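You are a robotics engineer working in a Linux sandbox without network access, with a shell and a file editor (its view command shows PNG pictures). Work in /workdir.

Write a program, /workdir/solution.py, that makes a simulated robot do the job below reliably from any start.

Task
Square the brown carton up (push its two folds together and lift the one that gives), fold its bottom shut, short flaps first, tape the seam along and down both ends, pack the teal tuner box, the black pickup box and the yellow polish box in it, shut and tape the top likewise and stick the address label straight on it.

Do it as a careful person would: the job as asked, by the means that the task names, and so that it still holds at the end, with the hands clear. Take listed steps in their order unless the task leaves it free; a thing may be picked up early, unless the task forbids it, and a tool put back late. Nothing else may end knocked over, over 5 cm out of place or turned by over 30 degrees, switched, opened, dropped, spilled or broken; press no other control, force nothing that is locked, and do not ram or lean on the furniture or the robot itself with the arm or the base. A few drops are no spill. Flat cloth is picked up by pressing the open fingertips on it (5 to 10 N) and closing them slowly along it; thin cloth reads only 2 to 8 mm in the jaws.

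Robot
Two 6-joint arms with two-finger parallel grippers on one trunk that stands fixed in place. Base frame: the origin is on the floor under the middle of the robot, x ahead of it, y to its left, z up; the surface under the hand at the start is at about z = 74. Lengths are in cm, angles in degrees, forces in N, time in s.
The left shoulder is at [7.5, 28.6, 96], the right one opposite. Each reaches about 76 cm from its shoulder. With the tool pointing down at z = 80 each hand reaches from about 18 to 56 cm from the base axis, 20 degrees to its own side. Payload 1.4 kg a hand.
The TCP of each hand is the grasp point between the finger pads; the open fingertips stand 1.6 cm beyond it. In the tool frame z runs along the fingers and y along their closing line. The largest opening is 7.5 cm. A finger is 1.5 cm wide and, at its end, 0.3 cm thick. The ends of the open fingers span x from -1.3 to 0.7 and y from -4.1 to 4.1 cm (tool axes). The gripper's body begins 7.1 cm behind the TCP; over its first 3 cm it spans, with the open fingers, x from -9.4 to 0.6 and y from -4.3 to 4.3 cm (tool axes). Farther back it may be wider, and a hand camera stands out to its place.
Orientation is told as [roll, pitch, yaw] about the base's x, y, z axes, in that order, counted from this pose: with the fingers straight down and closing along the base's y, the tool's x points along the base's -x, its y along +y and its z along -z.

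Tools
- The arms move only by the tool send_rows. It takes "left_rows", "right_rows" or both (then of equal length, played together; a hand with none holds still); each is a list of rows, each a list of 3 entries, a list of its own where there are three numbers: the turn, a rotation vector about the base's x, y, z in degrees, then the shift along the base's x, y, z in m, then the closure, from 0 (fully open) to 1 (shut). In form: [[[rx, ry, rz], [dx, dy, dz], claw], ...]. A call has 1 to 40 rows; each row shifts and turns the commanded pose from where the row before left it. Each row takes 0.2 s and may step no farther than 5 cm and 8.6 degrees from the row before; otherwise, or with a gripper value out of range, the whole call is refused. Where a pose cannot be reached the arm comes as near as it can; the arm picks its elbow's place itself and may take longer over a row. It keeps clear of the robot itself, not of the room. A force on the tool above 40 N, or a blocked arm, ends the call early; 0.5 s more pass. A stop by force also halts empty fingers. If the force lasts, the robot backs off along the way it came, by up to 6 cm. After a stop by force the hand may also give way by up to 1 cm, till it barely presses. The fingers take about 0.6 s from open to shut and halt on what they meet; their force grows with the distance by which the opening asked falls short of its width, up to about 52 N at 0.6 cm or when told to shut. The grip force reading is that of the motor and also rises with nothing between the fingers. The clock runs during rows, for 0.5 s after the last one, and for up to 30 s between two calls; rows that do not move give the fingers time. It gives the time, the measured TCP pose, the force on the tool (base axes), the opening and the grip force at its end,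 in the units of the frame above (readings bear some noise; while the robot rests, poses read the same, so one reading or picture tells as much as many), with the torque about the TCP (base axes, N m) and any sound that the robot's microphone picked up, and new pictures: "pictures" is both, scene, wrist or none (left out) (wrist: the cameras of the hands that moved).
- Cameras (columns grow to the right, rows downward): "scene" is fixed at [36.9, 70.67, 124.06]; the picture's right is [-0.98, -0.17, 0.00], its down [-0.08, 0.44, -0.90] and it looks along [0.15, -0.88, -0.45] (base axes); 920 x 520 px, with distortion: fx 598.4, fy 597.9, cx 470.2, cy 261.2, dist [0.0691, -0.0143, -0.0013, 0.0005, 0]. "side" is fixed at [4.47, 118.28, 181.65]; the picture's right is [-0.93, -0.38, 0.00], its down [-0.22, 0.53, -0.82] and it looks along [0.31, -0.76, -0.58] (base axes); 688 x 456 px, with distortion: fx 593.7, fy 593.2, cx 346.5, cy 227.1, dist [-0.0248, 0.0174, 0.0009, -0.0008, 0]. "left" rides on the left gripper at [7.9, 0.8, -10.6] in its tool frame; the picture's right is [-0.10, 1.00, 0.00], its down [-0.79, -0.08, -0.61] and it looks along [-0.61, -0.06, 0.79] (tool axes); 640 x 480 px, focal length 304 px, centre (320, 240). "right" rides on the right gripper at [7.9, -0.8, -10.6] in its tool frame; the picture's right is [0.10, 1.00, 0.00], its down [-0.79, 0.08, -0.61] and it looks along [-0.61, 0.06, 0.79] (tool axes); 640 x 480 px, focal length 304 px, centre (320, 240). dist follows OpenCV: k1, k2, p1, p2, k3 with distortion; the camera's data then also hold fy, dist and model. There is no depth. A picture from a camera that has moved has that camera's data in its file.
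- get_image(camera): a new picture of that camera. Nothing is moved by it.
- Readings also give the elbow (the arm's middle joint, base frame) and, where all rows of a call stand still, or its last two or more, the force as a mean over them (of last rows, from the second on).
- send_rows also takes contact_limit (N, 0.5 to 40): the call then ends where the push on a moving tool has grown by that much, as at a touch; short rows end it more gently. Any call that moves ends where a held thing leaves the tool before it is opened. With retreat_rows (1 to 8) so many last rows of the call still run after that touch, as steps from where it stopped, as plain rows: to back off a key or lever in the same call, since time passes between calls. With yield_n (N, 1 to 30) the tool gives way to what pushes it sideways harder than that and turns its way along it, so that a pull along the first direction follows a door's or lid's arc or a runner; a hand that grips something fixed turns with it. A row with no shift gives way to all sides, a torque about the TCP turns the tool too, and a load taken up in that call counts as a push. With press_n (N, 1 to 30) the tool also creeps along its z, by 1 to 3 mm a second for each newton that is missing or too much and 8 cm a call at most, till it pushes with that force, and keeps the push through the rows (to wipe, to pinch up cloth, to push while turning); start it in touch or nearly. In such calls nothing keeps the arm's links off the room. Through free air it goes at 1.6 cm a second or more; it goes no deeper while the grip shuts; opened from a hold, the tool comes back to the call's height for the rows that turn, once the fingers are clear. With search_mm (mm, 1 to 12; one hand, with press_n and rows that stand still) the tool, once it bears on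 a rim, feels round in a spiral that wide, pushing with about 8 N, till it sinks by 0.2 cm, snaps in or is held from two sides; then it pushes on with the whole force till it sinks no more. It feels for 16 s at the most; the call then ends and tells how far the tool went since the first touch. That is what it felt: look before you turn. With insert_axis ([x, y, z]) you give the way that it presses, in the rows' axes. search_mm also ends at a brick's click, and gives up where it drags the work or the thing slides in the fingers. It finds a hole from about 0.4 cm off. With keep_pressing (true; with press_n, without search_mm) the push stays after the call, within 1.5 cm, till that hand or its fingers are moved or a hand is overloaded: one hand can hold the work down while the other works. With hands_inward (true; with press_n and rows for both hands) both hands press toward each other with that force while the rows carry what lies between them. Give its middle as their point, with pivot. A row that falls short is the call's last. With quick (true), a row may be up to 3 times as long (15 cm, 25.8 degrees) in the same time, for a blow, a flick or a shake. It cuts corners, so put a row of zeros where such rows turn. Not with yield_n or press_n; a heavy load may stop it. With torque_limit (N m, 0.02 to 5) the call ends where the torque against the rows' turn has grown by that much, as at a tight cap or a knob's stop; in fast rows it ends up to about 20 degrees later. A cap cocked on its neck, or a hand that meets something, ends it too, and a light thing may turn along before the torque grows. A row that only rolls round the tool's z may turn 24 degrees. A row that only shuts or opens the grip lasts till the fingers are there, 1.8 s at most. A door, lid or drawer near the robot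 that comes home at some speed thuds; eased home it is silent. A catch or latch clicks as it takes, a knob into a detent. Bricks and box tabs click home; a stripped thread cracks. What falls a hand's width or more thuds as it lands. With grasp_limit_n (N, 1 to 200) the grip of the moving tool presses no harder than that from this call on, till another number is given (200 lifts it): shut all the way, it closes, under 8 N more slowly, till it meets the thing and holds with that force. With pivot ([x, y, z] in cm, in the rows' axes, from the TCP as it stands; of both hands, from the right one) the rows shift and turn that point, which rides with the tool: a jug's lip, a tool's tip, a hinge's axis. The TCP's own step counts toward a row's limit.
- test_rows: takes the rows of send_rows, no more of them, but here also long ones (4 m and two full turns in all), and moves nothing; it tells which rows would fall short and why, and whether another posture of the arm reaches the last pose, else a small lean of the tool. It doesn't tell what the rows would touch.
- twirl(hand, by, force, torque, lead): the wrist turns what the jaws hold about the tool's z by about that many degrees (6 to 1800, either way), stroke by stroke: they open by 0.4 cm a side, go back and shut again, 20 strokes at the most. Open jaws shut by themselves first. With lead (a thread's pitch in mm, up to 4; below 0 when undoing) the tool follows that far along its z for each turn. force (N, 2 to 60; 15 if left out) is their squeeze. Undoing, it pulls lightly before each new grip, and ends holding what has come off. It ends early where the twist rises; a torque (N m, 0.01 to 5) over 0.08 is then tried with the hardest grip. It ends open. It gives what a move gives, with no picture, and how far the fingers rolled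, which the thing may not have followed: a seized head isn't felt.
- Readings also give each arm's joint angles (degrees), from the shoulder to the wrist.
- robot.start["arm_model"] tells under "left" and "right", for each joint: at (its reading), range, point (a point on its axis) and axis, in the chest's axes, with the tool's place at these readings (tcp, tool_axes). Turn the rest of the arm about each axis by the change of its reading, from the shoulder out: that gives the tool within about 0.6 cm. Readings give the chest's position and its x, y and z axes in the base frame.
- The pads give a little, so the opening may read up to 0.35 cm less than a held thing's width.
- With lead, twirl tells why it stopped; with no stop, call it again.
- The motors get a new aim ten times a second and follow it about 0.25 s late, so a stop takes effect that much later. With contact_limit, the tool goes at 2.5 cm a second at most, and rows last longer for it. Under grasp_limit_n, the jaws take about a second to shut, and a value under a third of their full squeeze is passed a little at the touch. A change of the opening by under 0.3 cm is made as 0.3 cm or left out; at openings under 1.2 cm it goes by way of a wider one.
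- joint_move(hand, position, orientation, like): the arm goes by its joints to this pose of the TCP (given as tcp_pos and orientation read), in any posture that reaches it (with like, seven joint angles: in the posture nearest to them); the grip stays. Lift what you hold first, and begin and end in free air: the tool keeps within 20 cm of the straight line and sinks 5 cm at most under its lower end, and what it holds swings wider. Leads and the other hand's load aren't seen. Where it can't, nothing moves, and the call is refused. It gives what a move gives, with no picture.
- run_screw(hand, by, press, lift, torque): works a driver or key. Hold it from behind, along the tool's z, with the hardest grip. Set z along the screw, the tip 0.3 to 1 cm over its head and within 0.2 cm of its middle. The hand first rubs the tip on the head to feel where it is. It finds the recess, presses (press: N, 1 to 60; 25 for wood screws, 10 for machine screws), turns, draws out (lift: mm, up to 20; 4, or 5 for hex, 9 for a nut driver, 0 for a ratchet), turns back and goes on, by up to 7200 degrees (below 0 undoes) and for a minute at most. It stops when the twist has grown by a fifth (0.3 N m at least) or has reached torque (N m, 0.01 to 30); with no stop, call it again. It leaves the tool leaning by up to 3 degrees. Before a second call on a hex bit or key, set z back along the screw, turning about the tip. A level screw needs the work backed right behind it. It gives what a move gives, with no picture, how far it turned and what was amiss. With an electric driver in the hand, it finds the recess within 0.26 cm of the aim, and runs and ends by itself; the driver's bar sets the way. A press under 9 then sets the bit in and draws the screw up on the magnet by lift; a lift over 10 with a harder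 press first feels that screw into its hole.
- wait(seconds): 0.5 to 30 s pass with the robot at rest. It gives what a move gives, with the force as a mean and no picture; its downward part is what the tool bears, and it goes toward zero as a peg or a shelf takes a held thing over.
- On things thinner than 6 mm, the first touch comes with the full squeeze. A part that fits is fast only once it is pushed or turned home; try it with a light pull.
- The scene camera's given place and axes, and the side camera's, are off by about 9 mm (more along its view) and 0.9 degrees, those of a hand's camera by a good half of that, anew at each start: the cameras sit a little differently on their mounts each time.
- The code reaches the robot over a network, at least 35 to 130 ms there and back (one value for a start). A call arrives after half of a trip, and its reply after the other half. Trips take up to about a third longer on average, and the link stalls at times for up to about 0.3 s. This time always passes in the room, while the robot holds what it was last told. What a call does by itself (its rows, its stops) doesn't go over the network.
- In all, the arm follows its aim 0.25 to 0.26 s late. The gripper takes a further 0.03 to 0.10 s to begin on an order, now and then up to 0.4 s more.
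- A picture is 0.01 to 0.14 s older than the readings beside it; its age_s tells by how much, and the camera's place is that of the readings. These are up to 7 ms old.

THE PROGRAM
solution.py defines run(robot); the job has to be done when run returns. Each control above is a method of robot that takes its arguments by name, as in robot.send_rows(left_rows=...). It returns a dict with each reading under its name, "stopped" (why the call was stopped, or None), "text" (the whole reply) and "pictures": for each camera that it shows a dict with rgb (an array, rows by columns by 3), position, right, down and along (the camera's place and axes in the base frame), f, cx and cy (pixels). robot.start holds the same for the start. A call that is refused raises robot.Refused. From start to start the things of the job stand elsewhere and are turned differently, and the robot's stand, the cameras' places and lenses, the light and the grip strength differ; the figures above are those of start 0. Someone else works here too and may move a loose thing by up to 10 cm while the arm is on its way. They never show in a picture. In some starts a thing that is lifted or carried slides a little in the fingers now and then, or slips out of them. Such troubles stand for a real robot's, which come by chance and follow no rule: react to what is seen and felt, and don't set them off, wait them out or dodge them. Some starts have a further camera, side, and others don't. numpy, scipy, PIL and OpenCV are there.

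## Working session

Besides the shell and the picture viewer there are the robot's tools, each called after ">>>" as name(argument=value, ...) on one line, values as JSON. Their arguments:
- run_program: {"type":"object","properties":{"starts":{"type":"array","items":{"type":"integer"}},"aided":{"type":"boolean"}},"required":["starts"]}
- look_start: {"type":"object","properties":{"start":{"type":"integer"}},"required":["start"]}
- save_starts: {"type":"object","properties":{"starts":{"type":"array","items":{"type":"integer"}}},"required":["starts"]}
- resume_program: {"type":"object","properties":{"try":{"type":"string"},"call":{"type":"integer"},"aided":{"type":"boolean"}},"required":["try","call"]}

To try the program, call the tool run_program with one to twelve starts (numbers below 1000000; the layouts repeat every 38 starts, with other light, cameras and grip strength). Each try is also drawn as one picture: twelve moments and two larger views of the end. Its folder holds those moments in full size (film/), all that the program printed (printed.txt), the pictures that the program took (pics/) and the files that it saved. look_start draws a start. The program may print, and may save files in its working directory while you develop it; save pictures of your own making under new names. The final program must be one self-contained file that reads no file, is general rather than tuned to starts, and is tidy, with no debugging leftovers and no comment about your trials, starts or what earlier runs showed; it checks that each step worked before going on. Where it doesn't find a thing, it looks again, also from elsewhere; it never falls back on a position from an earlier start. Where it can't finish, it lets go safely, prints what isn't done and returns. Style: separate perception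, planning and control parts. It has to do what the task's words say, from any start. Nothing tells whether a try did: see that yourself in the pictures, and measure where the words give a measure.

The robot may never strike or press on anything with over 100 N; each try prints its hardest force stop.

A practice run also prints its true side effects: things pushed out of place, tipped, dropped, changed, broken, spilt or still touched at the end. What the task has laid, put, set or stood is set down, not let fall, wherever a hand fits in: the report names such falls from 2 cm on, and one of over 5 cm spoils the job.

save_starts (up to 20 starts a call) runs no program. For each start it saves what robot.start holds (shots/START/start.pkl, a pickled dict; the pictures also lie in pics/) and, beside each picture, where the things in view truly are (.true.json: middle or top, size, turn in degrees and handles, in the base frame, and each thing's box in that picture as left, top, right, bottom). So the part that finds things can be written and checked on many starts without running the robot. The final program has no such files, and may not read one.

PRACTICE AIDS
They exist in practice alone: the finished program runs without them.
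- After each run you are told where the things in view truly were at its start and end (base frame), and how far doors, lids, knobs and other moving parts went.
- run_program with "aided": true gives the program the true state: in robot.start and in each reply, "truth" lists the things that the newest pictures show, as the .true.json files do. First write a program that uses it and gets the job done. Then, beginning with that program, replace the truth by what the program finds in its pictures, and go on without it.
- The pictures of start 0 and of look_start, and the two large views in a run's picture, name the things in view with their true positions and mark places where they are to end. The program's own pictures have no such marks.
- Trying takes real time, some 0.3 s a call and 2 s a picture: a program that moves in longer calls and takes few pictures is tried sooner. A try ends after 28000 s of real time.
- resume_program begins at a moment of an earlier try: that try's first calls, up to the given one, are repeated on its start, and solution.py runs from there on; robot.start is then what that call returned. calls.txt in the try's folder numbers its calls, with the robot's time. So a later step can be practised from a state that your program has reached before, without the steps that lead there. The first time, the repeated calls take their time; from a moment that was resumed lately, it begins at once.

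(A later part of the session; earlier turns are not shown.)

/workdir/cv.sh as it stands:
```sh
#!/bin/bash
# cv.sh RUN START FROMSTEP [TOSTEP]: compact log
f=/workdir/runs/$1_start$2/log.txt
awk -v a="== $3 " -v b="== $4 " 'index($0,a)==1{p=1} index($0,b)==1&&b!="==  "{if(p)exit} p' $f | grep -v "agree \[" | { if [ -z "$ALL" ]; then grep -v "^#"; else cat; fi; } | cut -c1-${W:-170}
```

```bash
cd /workdir; W=190 ./cv.sh 098 135 tape2 | tail -60
```

```text
== tape2 from call 427 cpu 92 MB 281
   hold ease 1.09 lean 48
   SEEN [40.1  0.4 79.3] 40.6 shear 0 [90 90 90 90] agree 0.26 views 1 cpu 0.23
   TRUE [40.2  0.5 79.2] 40.0 up 0 wall 89.2 B [90, 90, 90, 90] T [90, 90, 90, 90]
   after hold_down [-0.  -0.3  0.2] [0.4 0.3 0. ]
   TRUE [40.2  0.5 79.2] 40.0 up 0 wall 89.2 B [90, 90, 90, 90] T [90, 90, 90, 90]
   note tape gun [33.4 23.5] 31 err [-0.3 -0. ] 0.1
   note tape gun [33.4 23.4] 31 err [-0.2 -0.1] 0.1
   slip [-0.  0.  0.] 0.5 roller [-0.   0.  -0.2]
   slip [-0.4  0.  -0. ] 4.8 roller [-0.4  0.  -1.7]
   stroke miss [ 0.9 -0.1  0.2] R [-0.1  0.4 -0. ] felt [6.6 5.5 3.7]
   stroke miss [0.8 0.1 0. ] R [-0.1  0.4 -0. ] felt [7.  0.2 0.1]
   stroke miss [-0.1 -0.  -0.1] R [ 0.5  0.2 -0. ] felt [-0.  -0.3 -0.4]
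   stroke miss [-0.3 -0.8  0.8] R [ 0.5  0.2 -0. ] felt [ 0.2  7.6 -3.8]
   stroke miss [-0.5 -0.7  0.8] R [ 0.5  0.2 -0. ] felt [ 0.7  4.5 -6.4]
   stroke miss [ 0.4 -0.4  0.3] R [ 0.3 -0.7 -0.2] felt [-0.1  0.1 -8.3]
   stroke miss [ 0.6 -0.3 -0.3] R [ 0.3 -0.7 -0.2] felt [0.5 0.7 2.1]
   stroke miss [-0.2 -0.   0.1] R [ 0.3 -0.7 -0.1] felt [-6.2  1.3  1.3]
   stroke miss [-0.2 -0.1  0.2] R [ 0.3 -0.7 -0.1] felt [-5.9  1.6  1.5]
   stroke miss [-0.  0. -0.] R [ 0.3 -0.7 -0.1] felt [0.1 0.2 0.2]
   note tape gun [35.7 21. ] 39 err [-0.5 -0.6] 1.0
   note tape gun [36.  21.4] 39 err [-0.2 -0.2] 0.7
   SEEN [38.4  2.3 79.3] 40.7 shear 0 [90 90 90 87] agree 0.15 views 2 cpu 0.88
   TRUE [40.2  0.5 79.2] 40.0 up 0 wall 89.2 B [90, 90, 90, 90] T [90, 90, 90, 90]
   TAPE [0.0, 0.0, 0.0, 0.0, 0.01, 0.06, 0.04, 0.03, 0.03, 0.02, 0.02, 0.0, 0.01, 0.01, 0.04] views 6
!  MISHAP the tape does not lie along the whole seam and down both ends ['tape:3017']
   TRUE [40.2  0.5 79.2] 40.0 up 0 wall 89.2 B [90, 90, 90, 90] T [90, 90, 90, 90]
   SEEN [40.1  0.5 79.3] 40.7 shear 0 [90 84 72 75] agree 0.21 views 2 cpu 0.75
   TRUE [40.2  0.5 79.2] 40.0 up 0 wall 89.2 B [90, 90, 90, 90] T [90, 90, 90, 90]
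   hold ease 1.38 lean 48
   SEEN [40.   0.4 79.3] 41.2 shear 0 [90 90 18 87] agree 0.31 views 1 cpu 0.32
   TRUE [40.2  0.5 79.2] 40.0 up 0 wall 89.2 B [90, 90, 90, 90] T [90, 90, 90, 90]
   after hold_down [ 0.1 -0.2  0.2] [ 0.1 -0.1 -0. ]
   TRUE [40.2  0.5 79.2] 40.0 up 0 wall 89.2 B [90, 90, 90, 90] T [90, 90, 90, 90]
!  MISHAP there is no room to turn the tape gun ['tape:3013', 'tape:2718', 'bring:2673', 'pick_up:2655', 'swing:2641', 'g:3136', 'plan_swing:1799']
   TRUE [40.2  0.5 79.2] 40.0 up 0 wall 89.2 B [90, 90, 90, 90] T [90, 90, 90, 90]
   SEEN [40.   0.4 79.3] 40.8 shear 0 [87 90 18 87] agree 0.17 views 2 cpu 1.17
   TRUE [40.2  0.5 79.2] 40.0 up 0 wall 89.2 B [90, 90, 90, 90] T [90, 90, 90, 90]
   hold ease 1.34 lean 48
   SEEN [40.1  0.5 79.3] 40.8 shear 0 [90 93 18 87] agree 0.31 views 1 cpu 0.41
   TRUE [40.2  0.5 79.2] 40.0 up 0 wall 89.2 B [90, 90, 90, 90] T [90, 90, 90, 90]
   after hold_down [-0.  -0.1  0.3] [-0.3 -0.8 -0.1]
   TRUE [40.2  0.5 79.2] 40.0 up 0 wall 89.2 B [90, 90, 90, 90] T [90, 90, 90, 90]
!  MISHAP there is no room to turn the tape gun ['tape:3013', 'tape:2718', 'bring:2673', 'pick_up:2655', 'swing:2641', 'g:3136', 'plan_swing:1799']
   TRUE [40.2  0.5 79.2] 40.0 up 0 wall 89.2 B [90, 90, 90, 90] T [90, 90, 90, 90]
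!! TROUBLE there is no room to turn the tape gun ['do:2957', 'tape:3013', 'tape:2718', 'bring:2673', 'pick_up:2655', 'swing:2641', 'g:3136', 'plan_swing:1799']
   TRUE [40.2  0.5 79.2] 40.0 up 0 wall 89.1 B [90, 90, 90, 90] T [90, 90, 90, 90]
```

```bash
cd /workdir; W=190 ./cv.sh 098 142 pack | tail -40; echo -------; W=190 ./cv.sh 098 85 turn_over | tail -40
```

```text
== pack from call 209 cpu 49 MB 299
   note teal tuner box [ 34.7 -41.4] 162 err [ 0.1 -0.1] -0.5
   note teal tuner box [ 34.7 -41.3] 163 err [0. 0.] 0.2
   in carton teal tuner box [ 3.8  3.6 -2.6] 0
   note black pickup box [ 68.6 -32.2] 92 err [46.1 -6. ] 0.4
!  MISHAP the hand has no room to take the black pickup box ['pack:3031', 'pack:2773']
   TRUE [40.7  0.  79.2] 42.0 up 0 wall 89.6 B [90, 90, 90, 90] T [0, 0, 1, 0]
   SEEN [40.6 -0.  79.3] 42.4 shear 0 [0 0 0 0] agree 0.19 views 2 cpu 0.44
   TRUE [40.7  0.  79.2] 42.0 up 0 wall 89.6 B [90, 90, 90, 90] T [0, 0, 1, 0]
!  MISHAP the hand has no room to take the black pickup box ['pack:3031', 'pack:2773']
   TRUE [40.7  0.  79.2] 42.0 up 0 wall 89.6 B [90, 90, 90, 90] T [0, 0, 1, 0]
   SEEN [40.6 -0.  79.3] 42.0 shear 0 [0 0 0 3] agree 0.19 views 2 cpu 0.44
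   TRUE [40.7  0.  79.2] 42.0 up 0 wall 89.6 B [90, 90, 90, 90] T [0, 0, 1, 0]
!  MISHAP the hand has no room to take the black pickup box ['pack:3031', 'pack:2773']
   TRUE [40.7  0.  79.2] 42.0 up 0 wall 89.6 B [90, 90, 90, 90] T [0, 0, 1, 0]
!! TROUBLE the hand has no room to take the black pickup box ['do:2957', 'pack:3031', 'pack:2773']
   TRUE [40.7  0.  79.2] 42.0 up 0 wall 89.6 B [90, 90, 90, 90] T [0, 0, 1, 0]
-------
== turn_over from call 225 cpu 43 MB 263
   bench [43.5 -1. ] 38 cpu 4.0
   clamp [ 0. -8.  6.] [ 3. -8.  6.] -> [43.5 -1. ] 38 cpu 0.38
   SEEN [44.3 -3.6 87.2] 34.7 shear 0 [90 90 69 90] agree 0.05 views 2 cpu 0.56
   TRUE [47.2 -5.9 82.3] 34.8 up 90 wall 88.7 B [90, 90, 90, 90] T [1, 0, 1, 0]
   SEEN [44.3 -2.3 87.2] 35.0 shear 0 [93 93 93 57] agree 0.04 views 4 cpu 1.96
   TRUE [47.2 -5.9 82.3] 34.8 up 90 wall 88.7 B [90, 90, 90, 90] T [1, 0, 1, 0]
!  MISHAP the carton is not as it should be ['turn_over:3024', 'turn_over:2507', 'inspect:2248']
   TRUE [47.2 -5.9 82.3] 34.8 up 90 wall 88.7 B [90, 90, 90, 90] T [1, 0, 1, 0]
   SEEN [44.3 -3.2 87.2] 35.3 shear 0 [90 90 69 90] agree 0.09 views 2 cpu 0.56
   TRUE [47.2 -5.9 82.3] 34.8 up 90 wall 88.7 B [90, 90, 90, 90] T [1, 0, 1, 0]
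   SEEN [44.3 -2.3 87.2] 34.8 shear 0 [90 93 90 51] agree 0.05 views 4 cpu 2.81
   TRUE [47.2 -5.9 82.3] 34.8 up 90 wall 88.7 B [90, 90, 90, 90] T [1, 0, 1, 0]
!  MISHAP the carton is not as it should be ['turn_over:3021', 'inspect:2248']
   TRUE [47.2 -5.9 82.3] 34.8 up 90 wall 88.7 B [90, 90, 90, 90] T [1, 0, 1, 0]
   SEEN [44.5 -3.4 87.2] 35.4 shear 0 [90 90 69 90] agree 0.08 views 2 cpu 0.83
   TRUE [47.2 -5.9 82.3] 34.8 up 90 wall 88.7 B [90, 90, 90, 90] T [1, 0, 1, 0]
   SEEN [44.2 -2.3 87.2] 35.3 shear 0 [93 93 90 51] agree 0.04 views 4 cpu 2.0
   TRUE [47.2 -5.9 82.3] 34.8 up 90 wall 88.7 B [90, 90, 90, 90] T [1, 0, 1, 0]
!  MISHAP the carton is not as it should be ['turn_over:3021', 'inspect:2248']
   TRUE [47.2 -5.9 82.3] 34.8 up 90 wall 88.7 B [90, 90, 90, 90] T [1, 0, 1, 0]
!! TROUBLE the carton is not as it should be ['do:2957', 'turn_over:3021', 'inspect:2248']
   TRUE [47.2 -5.9 82.3] 34.8 up 90 wall 88.7 B [90, 90, 90, 90] T [1, 0, 1, 0]
```

```bash
cd /workdir; W=190 ./cv.sh 098 94 tape | tail -60; cat src/g_eyes.py
```

```text
== tape from call 129 cpu 36 MB 322
   hold ease 0.91 lean 48
   SEEN [42.4 -2.2 87.2] 35.9 shear 0 [90 90 93 90] agree 0.26 views 1 cpu 0.3
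   TRUE [42.2 -2.1 87.1] 37.0 up 180 wall 89.0 B [90, 90, 90, 90] T [1, 0, 1, 1]
   after hold_down [-0.1 -0.   0.1] [ 0.7 -0.1 -0.1]
   TRUE [42.2 -2.1 87.1] 37.0 up 180 wall 89.0 B [90, 90, 90, 90] T [1, 0, 1, 1]
   swing [36. 28.] 53 cpu 0.05
   note tape gun [53.4 35.2] 0 err [ 0.4 -0.1] -0.5
   note tape gun [53.2 35.2] -1 err [ 0.3 -0.1] -0.6
   note tape gun [34.5 24.5] 53 err [ 0.3 -0.1] 0.0
   note tape gun [34.3 24.6] 53 err [ 0.2 -0. ] -0.1
   note tape gun [34.4 24.6] 53 err [ 0.3 -0.1] 0.2
   note tape gun [34.3 24.6] 53 err [ 0.2 -0. ] -0.1
   slip [0. 0. 0.] 0.0 roller [0. 0. 0.]
   slip [ 0.5  0.  -0. ] 0.3 roller [ 0.5  0.  -0.1]
   stroke miss [1.8 0.3 0.1] R [-0.2 -0.2 -0.1] felt [ 6.5 -2.5 -2. ]
   stroke miss [ 1.8  0.4 -0. ] R [-0.2 -0.2 -0.1] felt [ 6.7 -3.6 -2.8]
   stroke miss [-0.1 -0.2  0.2] R [ 0.2 -0.2 -0. ] felt [ 0.2 -1.2 -1.6]
!  MISHAP the roller has left its track ['tape:3013', 'tape:2728', 'g:3129', 'stroke:2711']
   TRUE [43.2 -1.3 87.1] 37.0 up 180 wall 88.9 B [90, 90, 90, 90] T [1, 0, 1, 1]
   note tape gun [34.5 24.5] 53 err [0.1 0.2] 0.0
   note tape gun [34.7 24.2] 53 err [ 0.3 -0.1] 0.0
   SEEN [43.4 -1.1 87.2] 35.8 shear 0 [93 90 90 90] agree 0.23 views 2 cpu 0.52
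   TRUE [43.2 -1.3 87.1] 37.0 up 180 wall 88.9 B [90, 90, 90, 90] T [1, 0, 1, 1]
   hold ease 1.5 lean 48
   SEEN [43.5 -1.5 87.2] 35.8 shear 0 [90 90 93 90] agree 0.22 views 1 cpu 0.25
   TRUE [43.3 -1.2 87.1] 37.0 up 180 wall 88.9 B [90, 90, 90, 90] T [1, 0, 2, 0]
   after hold_down [ 0.  -0.   0.1] [ 0.7 -0.2 -0.1]
   TRUE [43.3 -1.2 87.1] 37.0 up 180 wall 88.9 B [90, 90, 90, 90] T [1, 0, 2, 0]
   note tape gun [34.7 24.1] 53 err [ 0.3 -0.3] -0.5
   note tape gun [34.7 24.2] 53 err [ 0.3 -0.1] 0.0
   slip [-0.  0. -0.] 0.0 roller [-0.  0. -0.]
   slip [0.  0.  0.1] 0.4 roller [0.  0.  0.1]
   stroke miss [ 2.3  0.3 -0.1] R [-0.1 -0.4 -0. ] felt [ 3.  10.1  7.9]
   stroke miss [ 2.3  0.1 -0.2] R [-0.1 -0.4 -0. ] felt [ 2.4 12.8  9.6]
   stroke miss [-0.  -0.1 -0.3] R [ 0.5 -0.3 -0.1] felt [-1.   8.2  6.1]
!  MISHAP the roller has left its track ['tape:3013', 'tape:2728', 'g:3129', 'stroke:2711']
   TRUE [44.8 -0.1 87.1] 37.0 up 180 wall 88.9 B [90, 90, 90, 90] T [1, 0, 1, 0]
   note tape gun [34.5 24.5] 53 err [ 0.  -0.2] 0.0
   note tape gun [34.7 24.7] 53 err [ 0.3 -0. ] 0.3
   SEEN [44.9  0.1 87.2] 36.5 shear 0 [90 90 90 90] agree 0.23 views 2 cpu 0.72
   TRUE [44.8 -0.1 87.1] 37.0 up 180 wall 88.9 B [90, 90, 90, 90] T [1, 0, 1, 0]
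   hold ease 1.4 lean 48
   SEEN [45.  -0.2 87.2] 36.0 shear 0 [90 90 93 90] agree 0.23 views 1 cpu 0.38
   TRUE [44.7  0.  87.1] 37.0 up 180 wall 88.7 B [90, 90, 90, 90] T [1, 0, 2, 0]
   after hold_down [-0.1  0.1  0.1] [ 0.6 -0.2 -0.2]
   TRUE [44.7  0.  87.1] 37.0 up 180 wall 88.7 B [90, 90, 90, 90] T [1, 0, 2, 0]
   note tape gun [34.7 24.6] 53 err [ 0.2 -0.2] -0.2
   note tape gun [34.7 24.7] 53 err [ 0.3 -0. ] 0.3
   slip [-0.  0. -0.] 0.4 roller [-0.   0.  -0.1]
   slip [0. 0. 0.] 0.3 roller [ 0.   0.  -0.1]
   stroke miss [2.  0.3 0.3] R [-0.2 -0.1  0. ] felt [ 6.6 -4.5 -3.6]
   stroke miss [ 2.   0.4 -0.4] R [-0.2 -0.1 -0.1] felt [4.4 4.8 4.4]
   stroke miss [ 0.1  0.2 -0.2] R [ 0.3 -0.3 -0. ] felt [ 0.2 -2.4 -1.6]
!  MISHAP the roller has left its track ['tape:3013', 'tape:2728', 'g:3129', 'stroke:2711']
   TRUE [45.8  0.8 87.1] 36.0 up 180 wall 88.7 B [90, 90, 90, 90] T [1, 0, 2, 0]
   note tape gun [34.5 24.5] 53 err [-0.7 -0.5] 0.0
   note tape gun [35.3 24.8] 52 err [ 0.1 -0.3] -0.9
!! TROUBLE the roller has left its track ['do:2957', 'tape:3013', 'tape:2728', 'g:3129', 'stroke:2711']
   TRUE [45.8  0.8 87.1] 36.0 up 180 wall 88.7 B [90, 90, 90, 90] T [1, 0, 2, 0]


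# ---------------------------------------------------------------- control: looking

SURVEY = ((34, -30, 100, -10, -5, 40), (36, -28, 104, -30, 15, 70), (48, -12, 98, 10, -25, 60), (28, -6, 90, -30, -15, 80),
          (42, -4, 96, 0, -45, 15), (44, -26, 98, 0, -35, -10), (34, -12, 104, 0, -18, 0), (32, -2, 96, 10, -20, -55),
          (34, 0, 108, 20, 10, -65), (36, -24, 90, 30, 15, -90), (32, -28, 106, 20, 0, -90), (42, -22, 106, 10, -20, -40))
UNSEEN = [Block(Pose((60, 0, TABLE_Z + 4)), (200, 200, 10)), Block(Pose((50, -62, 100)), (200, 40, 200)),
          Block(Pose((50, 0, TABLE_Z), turn(Y, 24)) @ Pose((10, 0, 14)), (20, 200, 30))]
SIGHT = unit(vec(0, -0.3, 1))


def sight_options(hand, mount, target, distance, heading, drop, gap, here):
    """Ways to get a target into the free part of the hand's picture, seen about along a heading and from a height angle."""
    upright = tool_axes(SIGHT, X).T
    for swing, more, roll, back in itertools.product((0, -20, 20, -40, 40, -60, 60), (0, 12, -12, 25), range(-90, 91, 30), (0, 5)):
        way = turn(Z, heading + swing) @ turn(Y, drop + more) @ X
        axes = tool_axes(way, turn(Z, heading + swing) @ Y) @ turn(Z, roll) @ upright
        pose = Pose(target - way * (distance + back), axes) @ mount.inv()
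        yield abs(swing) / 50 + abs(more) / 25 + back / 10 + here.gap(pose)[1] / 200, [Aim(pose, gap=gap)]


class Eyes:
    """Takes pictures with the hands' cameras and keeps track of where the things are."""

    def __init__(self, arms):
        self.arms, self.room = arms, arms.room
        self.places, self.views = {}, []
        self.table = self.carton = self.frame = self.flaps = None

    def survey(self):
        """Looks over the table from many sides, learns the arms' errors from the pictures and finds the things."""
        arms, views = self.arms, []
        self.room.blocks["surroundings"] = UNSEEN
        for hand in SIDE:
            arms.rest(hand)
        for hand in SIDE:
            for spot in SURVEY:
                arms.travel(hand, mirrored(hand, *spot, FULL_GAP))
                views.append(arms.look(hand, slack=31))
            arms.rest(hand)
        arms.recalibrate(calibrate(views, match_features(views)))
        self.table = find_table(views)
        for name, thing in THINGS.items():
            self.note(name, find(thing, views, self.table, self.screens(name)) or self.seek(name))
        self.room.bound(self.table, find_leaflet(views, self.table), self.places[GUN])

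    def note(self, name, pose):
        self.places[name] = pose
        self.room.put(name, pose)
        return pose

    def tip(self, name):
        """Notes that a box lies on its next face."""
        thing = self.room.things[name] = self.room.tipped(name)
        self.note(name, self.places[name].shifted(Z * (thing.height - self.places[name].p[2])))

    def forget(self, name):
        self.places.pop(name, None)
        self.room.blocks.pop(name, None)

    def screens(self, *shown):
        return self.room.obstacles(("table", "surroundings", *shown))

    def look_at(self, hand, target, distance, heading=None, drop=52):
        """A view of a place; unless a heading is given, from the hand's own side."""
        arms = self.arms
        heading = Pose(R=tool_axes(Z, target - arm_base(hand))).yaw if heading is None else heading
        options = sight_options(hand, arms.models[hand].mount, target, distance, heading, drop, arms.opening[hand], arms.pose(hand))
        aims = self.room.choose(hand, sorted(options, key=lambda option: option[0]), arms.posture(OTHER[hand]), arms.load[hand], least=2.0, enough=2.6)
        arms.travel(hand, aims[0])
        return arms.look(hand)

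    def seek(self, name):
        """Looks over the whole table for a thing, with whichever hands are free to."""
        views = []
        hands = sorted(SIDE, key=lambda hand: (hand == "left") != (name == GUN))
        for hand in (hand for hand in hands if self.arms.aim[hand].push @ Z > -1):
            for x, y in ((35, 32), (55, 28), (45, 5), (30, 12)):
                try:
                    views.append(self.look_at(hand, vec(x, SIDE[hand] * y, TABLE_Z), 34))
                except Trouble:
                    continue
            self.arms.rest(hand)
            for thing in [self.room.things[name]] + ([self.room.tipped(name)] if name in BOXES else []) if views else ():
                pose = find(thing, views, self.table, self.screens(name), self.places.get(name))
                if pose:
                    self.room.things[name] = thing
                    return pose
        raise Trouble(f"the {name} is not to be seen")

    def locate(self, name, views):
        """Where a thing lies now: near where it was, as some views show, or else wherever further looks find it."""
        thing, last = self.room.things[name], self.places[name]
        fit = Fit(thing.shape, views, self.screens(name))
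        pose = fit.search(last, 1, 5)
        if fit.soundness(pose) > 1.2 * SOUND_FIT:
            return self.note(name, pose)
        hand = views[0].hand
        wider = [self.look_at(hand, last.p, 32, heading) for heading in (None, 60 * SIDE[hand])]
        return self.note(name, find(thing, views + wider, self.table, self.screens(name), last) or self.seek(name))

    def stays(self, name, *hands):
        """Whether a thing still lies where it was, as the hands see it from where they are."""
        last, before = self.places[name], [self.arms.aim[hand] for hand in hands]
        shift, spin = last.gap(self.locate(name, [self.arms.look(hand) for hand in hands]))
        if shift > 0.9 or spin > 4:
            return False
        self.note(name, last)
        for hand, aim in zip(hands, before):
            if aim is not self.arms.aim[hand]:
                self.arms.travel(hand, aim)
        return True

    def refresh(self, name, hand):
        """Looks at a thing that a hand has just let go of."""
        self.locate(name, [self.arms.look(hand)])

    def slip(self, before):
        """How the tape gun has moved in the left hand since a view of it."""
        return gun_slip(before, self.arms.look("left"), self.arms.models["left"].mount, TAPING_GRASP)

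    def inspect(self, forms, guess, hands=tuple(SIDE)):
        """Looks at the opened carton, which has one of some forms and is about on a level frame."""
        middle, views = forms[0][0](guess).pose.p, []
        for distance, heading, reach, swing in ((36, 50, 3, 10), (42, 10, 12, 40)):
            views += [self.look_at(hand, middle, distance, -SIDE[hand] * heading) for hand in hands]
            frame, carton, flaps, agreement = fit_carton(forms, guess, views, self.screens(CARTON), reach, swing)
            if agreement > SOUND_CARTON:
                self.frame, self.flaps, self.views = frame, flaps, views
                return self.expect(carton, flap_height(flaps[1].min()))
        raise Trouble("the carton is not as it should be")

    def expect(self, carton, above=OPEN_HEIGHT):
        self.places.pop(CARTON, None)
        self.carton, self.room.blocks[CARTON] = carton, [carton.hull(above)]
        return carton

    def tube(self, middle):
        """The opened carton, which lies about over a level frame."""
        self.expect(lying(middle))
        self.frame = middle
        return self.inspect(LYING_FORMS, middle)

    def standing(self, *states, hands=tuple(SIDE)):
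        """The carton, which stands about where it was expected, with its flaps about in one of some states."""
        below, highest = self.carton.below, min(np.hstack(state).min() for state in states)
        self.expect(self.carton, flap_height(highest))
        return self.inspect([form for state in states for form in standing_forms(below, state)], self.carton.ground, hands)

    def tape(self, known):
        """For each place on the tape's track, whether there is tape on it, as is known of some."""
        carton = self.standing(SHUT, HALF_SHUT)
        taped = known | (np.max([tape_contrasts(carton, view) for view in self.views], axis=0) > TAPE_CONTRAST)
        for hand, swing, drop in (("right", 20, 45), ("left", -130, 45), ("right", -5, 25), ("left", -155, 25)):
            if not (taped[:8] if hand == "right" else taped[-8:]).all():
                with contextlib.suppress(Trouble):
                    view = self.look_at(hand, carton.pose(9 * SIDE[hand], 0, 3), 26, carton.pose.yaw + swing, drop)
                    taped |= tape_contrasts(carton, view) > TAPE_CONTRAST
        return taped

    def label(self):
        """Where the label lies on the shut carton, or None."""
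        lid = self.carton.pose @ Pose(Z * SHUT_HEIGHT)
        views = []
        for hand in SIDE:
            views.append(self.look_at(hand, lid.p, 28, drop=65))
            fit = Fit(label_shape(), views)
            pose = fit.search(lid, 6, 20)
            if min(fit.agreement(pose)) > SOUND_LABEL:
                return pose
            self.arms.rest(hand)
        return None
```

```bash
cd /workdir; cat src/e_fit.py src/e_things.py
```

```text
# ---------------------------------------------------------------- perception: fitting shapes to pictures

class Shape:
    """What a thing looks like: solid blocks, points on its edges with their directions, and points of known tints."""

    def __init__(self):
        self.blocks = []
        self.rims, self.runs, self.spots, self.tints = np.zeros((0, 3)), np.zeros((0, 3)), np.zeros((0, 3)), np.zeros(0, int)

    def curve(self, points):
        points = np.asarray(points, float)
        self.rims, self.runs = np.vstack([self.rims, (points[1:] + points[:-1]) / 2]), np.vstack([self.runs, np.diff(points, axis=0)])
        return self

    def paint(self, points, tint):
        if tint:
            self.spots, self.tints = np.vstack([self.spots, points]), np.append(self.tints, [list(TINTS).index(tint)] * len(points))
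        return self

    def solid(self, block, tint, spacing=1.0):
        """Adds a block, its edges and the tint of its faces."""
        self.blocks.append(block)
        for axis in range(3):
            along, first, second = np.roll(np.diag(block.size / 2), -axis, axis=0)
            count = int(block.size[axis] / spacing + 0.5)
            for a, b in itertools.product((1, -1), repeat=2) if count else ():
                self.curve(block.pose(np.outer(np.linspace(-1, 1, count + 1), along) + a * first + b * second))
            counts = [int(2 * np.linalg.norm(half) / (2 * spacing) + 0.5) for half in (first, second)]
            face = [a * first + b * second for a, b in itertools.product(*[(np.arange(n) * 2 + 1 - n) / max(n, 1) for n in counts])]
            for side in (1, -1) if face else ():
                self.paint(block.pose(np.array(face) + side * along), tint)
        return self

    def shown(self, view, pose, screens=()):
        """Which of the edge points and of the tinted points neither the thing itself nor other blocks hide from a camera."""
        points, eye = np.vstack([self.rims, self.spots]), pose.inv()(view.pose.p)
        hidden = np.zeros(len(points), bool)
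        for block in self.blocks + [screen.on(pose.inv()) for screen in screens]:
            hidden |= block.crossed(points, eye)
        return ~hidden[:len(self.rims)], ~hidden[len(self.rims):]


class Fit:
    """Moves a shape in the plane of its x and y axes till it agrees best with some views."""

    def __init__(self, shape, views, screens=()):
        self.shape, self.views, self.screens = shape, views, screens

    def votes(self, view, pose, moves, level):
        """What a view holds at the edge points and at the tinted points, for each move (x, y, turn) from a pose."""
        rims, spots = self.shape.shown(view, pose, self.screens)
        points = np.vstack([self.shape.rims[rims], self.shape.spots[spots]]).astype(np.float32)
        seen = view.pose.inv() @ pose
        run = view.pixels(seen(self.shape.rims[rims] + self.shape.runs[rims] / 10)) - view.pixels(seen(self.shape.rims[rims]))
        across = edge_turn(run)
        turns, which = np.unique(moves[:, 2], return_inverse=True)
        turned = np.array([points @ (seen.R @ turn(Z, angle)).T for angle in turns], np.float32)
        pixels = view.pixels(turned[which] + (moves[:, :2] @ seen.R.T[:2] + seen.p).astype(np.float32)[:, None])
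        return (view.read(view.edges(level), across, pixels[:, :len(across)]),
                view.read(view.tints(), self.shape.tints[spots], pixels[:, len(across):]))

    def scores(self, pose, moves=np.zeros((1, 3)), level=0):
        votes = [self.votes(view, pose, moves, level) for view in self.views]
        return sum(edges.sum(axis=1) + 0.5 * tints.sum(axis=1) for edges, tints in votes) / 100

    def best_move(self, pose, shifts, turns, level):
        moves = np.array(list(itertools.product(shifts, shifts, turns)), float)
        scores = self.scores(pose, moves, level)
        x, y, angle = moves[scores.argmax()]
        return scores.max(), pose @ Pose((x, y, 0), turn(Z, angle))

    def polish(self, pose, stages=((1, 0.45), (0, 0.2), (0, 0.08))):
        lever = np.linalg.norm(self.shape.rims[:, :2], axis=1).mean()
        for level, step in stages:
            steps = np.array((0, -1, 1, -2, 2)) * step
            score, pose = self.best_move(pose, steps, np.degrees(steps / lever), level)
        return score, pose

    def search(self, guess, reach, swing):
        """The best pose within some cm and degrees of a guess."""
        lever = np.linalg.norm(self.shape.rims[:, :2], axis=1).mean()
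        turns = np.linspace(-swing, swing, 2 * math.ceil(math.radians(swing) * lever / 0.9) + 1)
        shifts = np.arange(-math.ceil(reach), math.ceil(reach) + 1)
        rough = sorted((self.best_move(guess @ Pose(R=turn(Z, angle)), shifts, [0], 2) for angle in turns), key=lambda item: -item[0])
        return max((self.polish(pose) for _, pose in rough[:4]), key=lambda item: item[0])[1]

    def agreement(self, pose):
        """How well the edges and the tints are borne out, from -1 to 1 each."""
        votes = [self.votes(view, pose, np.zeros((1, 3)), 0) for view in self.views]
        return [float(part.sum()) / 100 / (np.count_nonzero(part) + 10) for part in map(np.hstack, zip(*votes))]

    def soundness(self, pose):
        edges, tints = self.agreement(pose)
        return edges + tints / 4


def best_views(shape, pose, views, count):
    """Those views that show most of a shape, and from near."""
    def worth(view):
        return view.sees(pose(shape.rims)).sum() / max(np.linalg.norm(view.pose.p - pose.p), 25) ** 0.7

    return sorted(views, key=worth, reverse=True)[:count]


# ---------------------------------------------------------------- perception: how the things look, and where they lie

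def ring(middle, radius, spacing=1.0):
    count = max(6, int(2 * math.pi * radius / spacing))
    return np.array([middle + turn(Z, 360 * k / count) @ X * radius for k in range(count + 1)])


def line(*corners, spacing=1.0):
    corners = np.array(corners, float)
    legs = [np.linspace(a, b, max(1, round(np.linalg.norm(b - a) / spacing)), endpoint=False) for a, b in zip(corners, corners[1:])]
    return np.vstack(legs + [corners[-1:]])


def flat_carton_shape():
    """The flat carton's upper layer; the frame lies on the table under the middle of the front wall."""
    shape = Shape()
    shape.curve(line((-11, -4.7, 0.6), (-11, 4.7, 0.6))).curve(line((27, -5.1, 1.2), (27, 5.1, 1.2)))
    for s in (1, -1):
        shape.curve(line((-10.7, s * 4.7, 0.6), (-10.7, s * 12.8, 0.6), (4.7, s * 12.8, 1.2), (4.7, s * 5.1, 1.2), spacing=1.2))
        shape.curve(line((5.3, s * 5.1, 1.2), (5.3, s * 13.2, 1.2), (26.7, s * 13.2, 1.2), (26.7, s * 5.1, 1.2), spacing=1.2))
    return shape.paint([(x, y, 1.0) for x in np.linspace(-9, 25, 8) for y in (-11, -4, 4, 11)], "card")


def gun_shape():
    top, shape = Z * 2.5, Shape()
    shape.blocks = [Block(Pose(ROLL), (7.6, 7.6, 4.8)), Block(Pose(ROLL, turn(Z, 45)), (7.6, 7.6, 4.8))]
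    for middle, radius in ((ROLL, 5.4), (ROLL, 3.7), (ROLLER, ROLLER_RADIUS)):
        shape.curve(ring(middle + top, radius))
    for middle, radius, tint in ((ROLL, 4.6, "tape"), (ROLL, 2.4, "red"), (ROLLER, 0.5, "dark")):
        shape.paint(ring(middle + top, radius, 1.5)[1:], tint)
    return shape.solid(Block(Pose((-8.7, HANDLE_Y, 0)), (12.7, 2.0, 2.7)), "red")


def label_shape():
    return Shape().solid(Block(Pose(), LABEL_SIZE), "white", 0.8)


class Thing:
    """Something that lies level: its looks, the space it takes, the height of its frame, and the headings that it may have."""

    def __init__(self, shape, blocks, height, headings):
        self.shape, self.blocks, self.height, self.headings = shape, blocks or shape.blocks, TABLE_Z + height, headings


def box_thing(name, size):
    return Thing(Shape().solid(Block(Pose(), size), BOX_TINTS[name], 0.8), None, size[2] / 2, range(0, 180, 12))


BOX_TINTS = dict(zip(BOXES, ("teal", "dark", "yellow")))
THINGS = {CARTON: Thing(flat_carton_shape(), [FLAT_CARTON], 0, range(-150, -29, 3)),
          GUN: Thing(gun_shape(), GUN_BLOCKS, GUN_WIDTH / 2, range(0, 360, 8)),
          LABEL: Thing(label_shape().solid(FEEDER, "dark", 1.3), [FEEDER, UNDER_LABEL], LABEL_HEIGHT, range(0, 360, 12)),
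          **{name: box_thing(name, size) for name, size in BOXES.items()}}
SOUND_FIT = 0.23
SOUND_CARTON = 0.1
SOUND_LABEL = 0.05
TAPE_CELLS = (3, 9, 3)
TAPE_CONTRAST = np.repeat((0.1, 0.35, 0.1), TAPE_CELLS)
MAP_STEP = 0.6
MAP_PLACES = np.stack(np.meshgrid(np.arange(8, 85, MAP_STEP), np.arange(-62, 58, MAP_STEP), [0], indexing="ij"), axis=-1)[:, :, 0]


def level_maps(views, height):
    """Seen from above at a height: how well the views agree on each tint, and on an edge in each direction."""
    tints, edges, seen = 0, 0, 2.0
    for view in views:
        pixels = view.project(MAP_PLACES + Z * height)
        tint = view.read(view.tints(), slice(None), pixels).astype(np.float32)
        tints, seen = tints + tint, seen + tint.any(axis=0)
        layers = []
        for k in range(EDGE_TURNS):
            run = view.project(MAP_PLACES + Z * height + turn(Z, 180 * k / EDGE_TURNS) @ X / 10) - pixels
            layers.append(view.read(view.edges(1), edge_turn(run), pixels))
        edges = edges + np.array(layers, np.float32)
    return tints / seen, edges / seen


def sightings(thing, views, table, count):
    """The likeliest poses of a thing anywhere on the table, from how its top matches the views."""
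    shape = thing.shape
    top = shape.rims[:, 2].max()
    tints, edges = level_maps(views, thing.height + top - 0.2)
    rims, spots = shape.rims[:, 2] > top - 1.3, shape.spots[:, 2] > top - 1.3
    reach = int(np.linalg.norm(shape.rims[:, :2], axis=1).max() / MAP_STEP) + 2
    tints = np.array([tint - cv2.blur(tint, (2 * reach, 2 * reach)) for tint in tints])
    layers = np.pad(np.concatenate([edges, tints / 2]), ((0, 0), (reach, reach), (reach, reach)))
    rows, columns = MAP_PLACES.shape[:2]
    scores = np.zeros((len(thing.headings), rows, columns), np.float32)
    for score, heading in zip(scores, thing.headings):
        runs = shape.runs[rims] @ turn(Z, heading).T
        kinds = np.r_[np.rint(np.arctan2(runs[:, 1], runs[:, 0]) / np.pi * EDGE_TURNS) % EDGE_TURNS, EDGE_TURNS + shape.tints[spots]]
        cells = np.rint(np.vstack([shape.rims[rims], shape.spots[spots]]) @ turn(Z, heading).T / MAP_STEP) + reach
        for kind, (i, j, _) in zip(kinds.astype(int), cells.astype(int)):
            score += layers[kind, i:i + rows, j:j + columns]
    scores[:, table.distances(MAP_PLACES + Z * (TABLE_Z - 5)) > -1] = -np.inf
    for _ in range(count):
        k, i, j = np.unravel_index(scores.argmax(), scores.shape)
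        yield Pose(MAP_PLACES[i, j] + Z * thing.height, turn(Z, thing.headings[k]))
        scores[:, max(0, i - 5):i + 6, max(0, j - 5):j + 6] = -np.inf


def find(thing, views, table, screens=(), last=None):
    """The pose of a thing that the views bear out best, or None. It lies in none of the screens, and rather near where it last was."""
    best, found = SOUND_FIT, None
    for guess in itertools.chain([last.shifted(Z * (thing.height - last.p[2]))] if last else [], sightings(thing, views, table, 6)):
        fit = Fit(thing.shape, best_views(thing.shape, guess, views, 6), screens)
        pose = fit.search(guess, 1, 8)
        worth = fit.soundness(pose) - 0.06 * bool(last and last.gap(pose)[0] > 13)
        if worth > best and all(screen.distances(pose.p) > 0.5 for screen in screens):
            best, found = worth, pose
        if best > 1.8 * SOUND_FIT:
            break
    return found


def gun_slip(before, after, mount, grasp):
    """How the held gun has slid and pivoted between the pads from one view of that hand to the next, as a pose in the tool's frame."""
    roll = np.vstack([ring(ROLL + Z * 2.5, radius, 0.5) for radius in np.arange(3.0, 6.3, 0.13)])
    handle = [(x, HANDLE_Y + y, 1.0) for x in np.arange(-6, -2, 0.3) for y in np.arange(-1.5, 1.5, 0.1)]
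    spots, layers = grasp.inv()(np.vstack([roll, handle])), [[list(TINTS).index(tint)] for tint in ("tape", "red")]

    def moved(slip):
        return Pose((slip[0], 0, slip[1])).turned(Y, -slip[2], vec(slip[0], 0, slip[1]))

    def looks(view, slip):
        return np.sign(view.read(view.tints(), layers, view.pixels((mount.inv() @ moved(slip))(spots))))

    def unlikeness(slip):
        products = first * looks(after, slip)
        return np.count_nonzero(products < 0) / (np.count_nonzero(products) + 1) + min(abs(slip[1]), 1.0) / 60

    spots = spots[looks(before, np.zeros(3)).any(axis=0)]
    first = looks(before, np.zeros(3))
    guesses = sorted(itertools.product(np.arange(-1, 1.1, 0.25), (0, 0.7, 1.5, 2.3, 3), range(-4, 20, 2)), key=unlikeness)
    fits = [minimize(unlikeness, guess, method="Nelder-Mead", options={"initial_simplex": guess + np.diag((0.2, 0.2, 2, 0))[:, :3], "xatol": 0.02})
            for guess in [(0, 0, 0)] + guesses[:3]]
    return moved(min(fits, key=lambda fit: fit.fun).x)


def find_table(views):
    """The table's top, from its near edge and its right end."""
    edges, xs, ys = level_maps(views, TABLE_Z)[1], MAP_PLACES[:, 0, 0], MAP_PLACES[0, :, 1]
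    near = xs[np.argmax(edges[EDGE_TURNS // 2][:, np.abs(ys) < 40].mean(axis=1) - 100 * ((xs < 12) | (xs > 42)))]
    right = ys[np.argmax(edges[0][(xs > near) & (xs < near + 45)].mean(axis=0) - 100 * (ys > -35))]
    return Block(Pose((near + 50, right + 100, TABLE_Z - 20)), (100, 200, 40))


def find_leaflet(views, table):
    """The pose of the foot of the instruction board that leans behind the carton."""
    shape, guess = Shape().solid(LEAFLET, "white", 1.5), Pose((table.corners()[0, 0] + 38, 0, TABLE_Z))
    return Fit(shape, best_views(shape, guess, views, 8)).search(guess, 14, 26)


def carton_shape(carton, short=0.0, long=0.0):
    shape = Shape()
    for block in carton.blocks(short, long):
        shape.solid(block, None, 1.5)
    return shape


def fit_flaps(carton, pose, views, flaps, screens):
    """The angles of the upper flaps, by axis and side, starting from the expected ones."""
    flaps = np.array([np.broadcast_to(angles, 2) for angles in flaps], float)
    for axis, k in itertools.product((1, 0), (0, 1)):
        others = [block.on(pose) for n, block in enumerate(carton.blocks(*flaps)) if n != 4 * axis + 2 * k + 1]

        def score(angle):
            shape = Shape().solid(carton.flap_block(axis, 1 - 2 * k, angle), None, 1.5)
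            return Fit(shape, views, others + screens).scores(pose, level=1)[0] - abs(angle - flaps[axis, k]) / 12

        flaps[axis, k] = max(range(-6, 94, 3), key=score)
    return flaps


def fit_carton(forms, guess, views, screens, reach, swing):
    """Fits the best of some forms of the carton: how it stands or lies on a level frame, its shear (0 if it is rigid) and its flaps.
    Returns that frame, the carton, its flaps, and how well the views bear them out."""
    def fit(build, shear, flaps):
        return Fit(carton_shape(build(Pose(), shear=shear), *flaps), views, screens)

    firsts = [(*fit(*form).polish(fit(*form).search(guess, reach, swing)), form) for form in forms]
    _, pose, (build, shear, flaps) = max(firsts, key=lambda item: item[0])
    for step in (4, 0, 2, 1) if shear else (0,):
        if not step:
            flaps = fit_flaps(build(Pose(), shear=shear), pose, views, flaps, screens)
        _, pose, shear = max(((*fit(build, near, flaps).polish(pose, ((0, 0.25), (0, 0.1))), near) for near in {shear, shear - step, shear + step}),
                             key=lambda item: item[0])
    return pose, build(pose, shear=shear), flaps, fit(build, shear, flaps).agreement(pose)[0]


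def tape_places(carton):
    """Frames along the track of the tape, y across it and z out of the card: up one end, along the seam and down the other."""
    top = [carton.pose @ Pose((along, 0, SHUT_HEIGHT)) for along in np.linspace(-10.1, 10.1, 9)]
    ends = [[carton.pose @ Pose((side * (WALL_HALF[0] + CARD / 2), 0, height), turn(Y, 90 * side)) for height in (1.1, 2.7, 4.2)]
            for side in (-1, 1)]
    return ends[0] + top + ends[1][::-1]


def tape_contrasts(carton, view):
    """For each place on the tape's track, by how much more orange it is than the card beside it; zero where it is not seen."""
    red, blue, _ = view.chroma(cv2.blur(view.rgb, (3, 3)))
    orange, contrasts = (red - blue)[None], []
    for place in tape_places(carton):
        sides = [place(np.array([[(along, side * (off + more), 0) for along in (-0.5, 0, 0.5) for more in (0, 0.4, 0.8)] for off in (1.0, 3.1)]))
                 for side in (1, -1) if unit(view.pose.p - place.p) @ place.R[:, 2] > 0.25]
        steps = [np.median(view.read(orange, 0, view.project(strips)), axis=1) @ (1, -1) for strips in sides if view.sees(strips).all()]
        contrasts.append(np.mean(steps) if steps else 0.0)
    return np.array(contrasts)
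```

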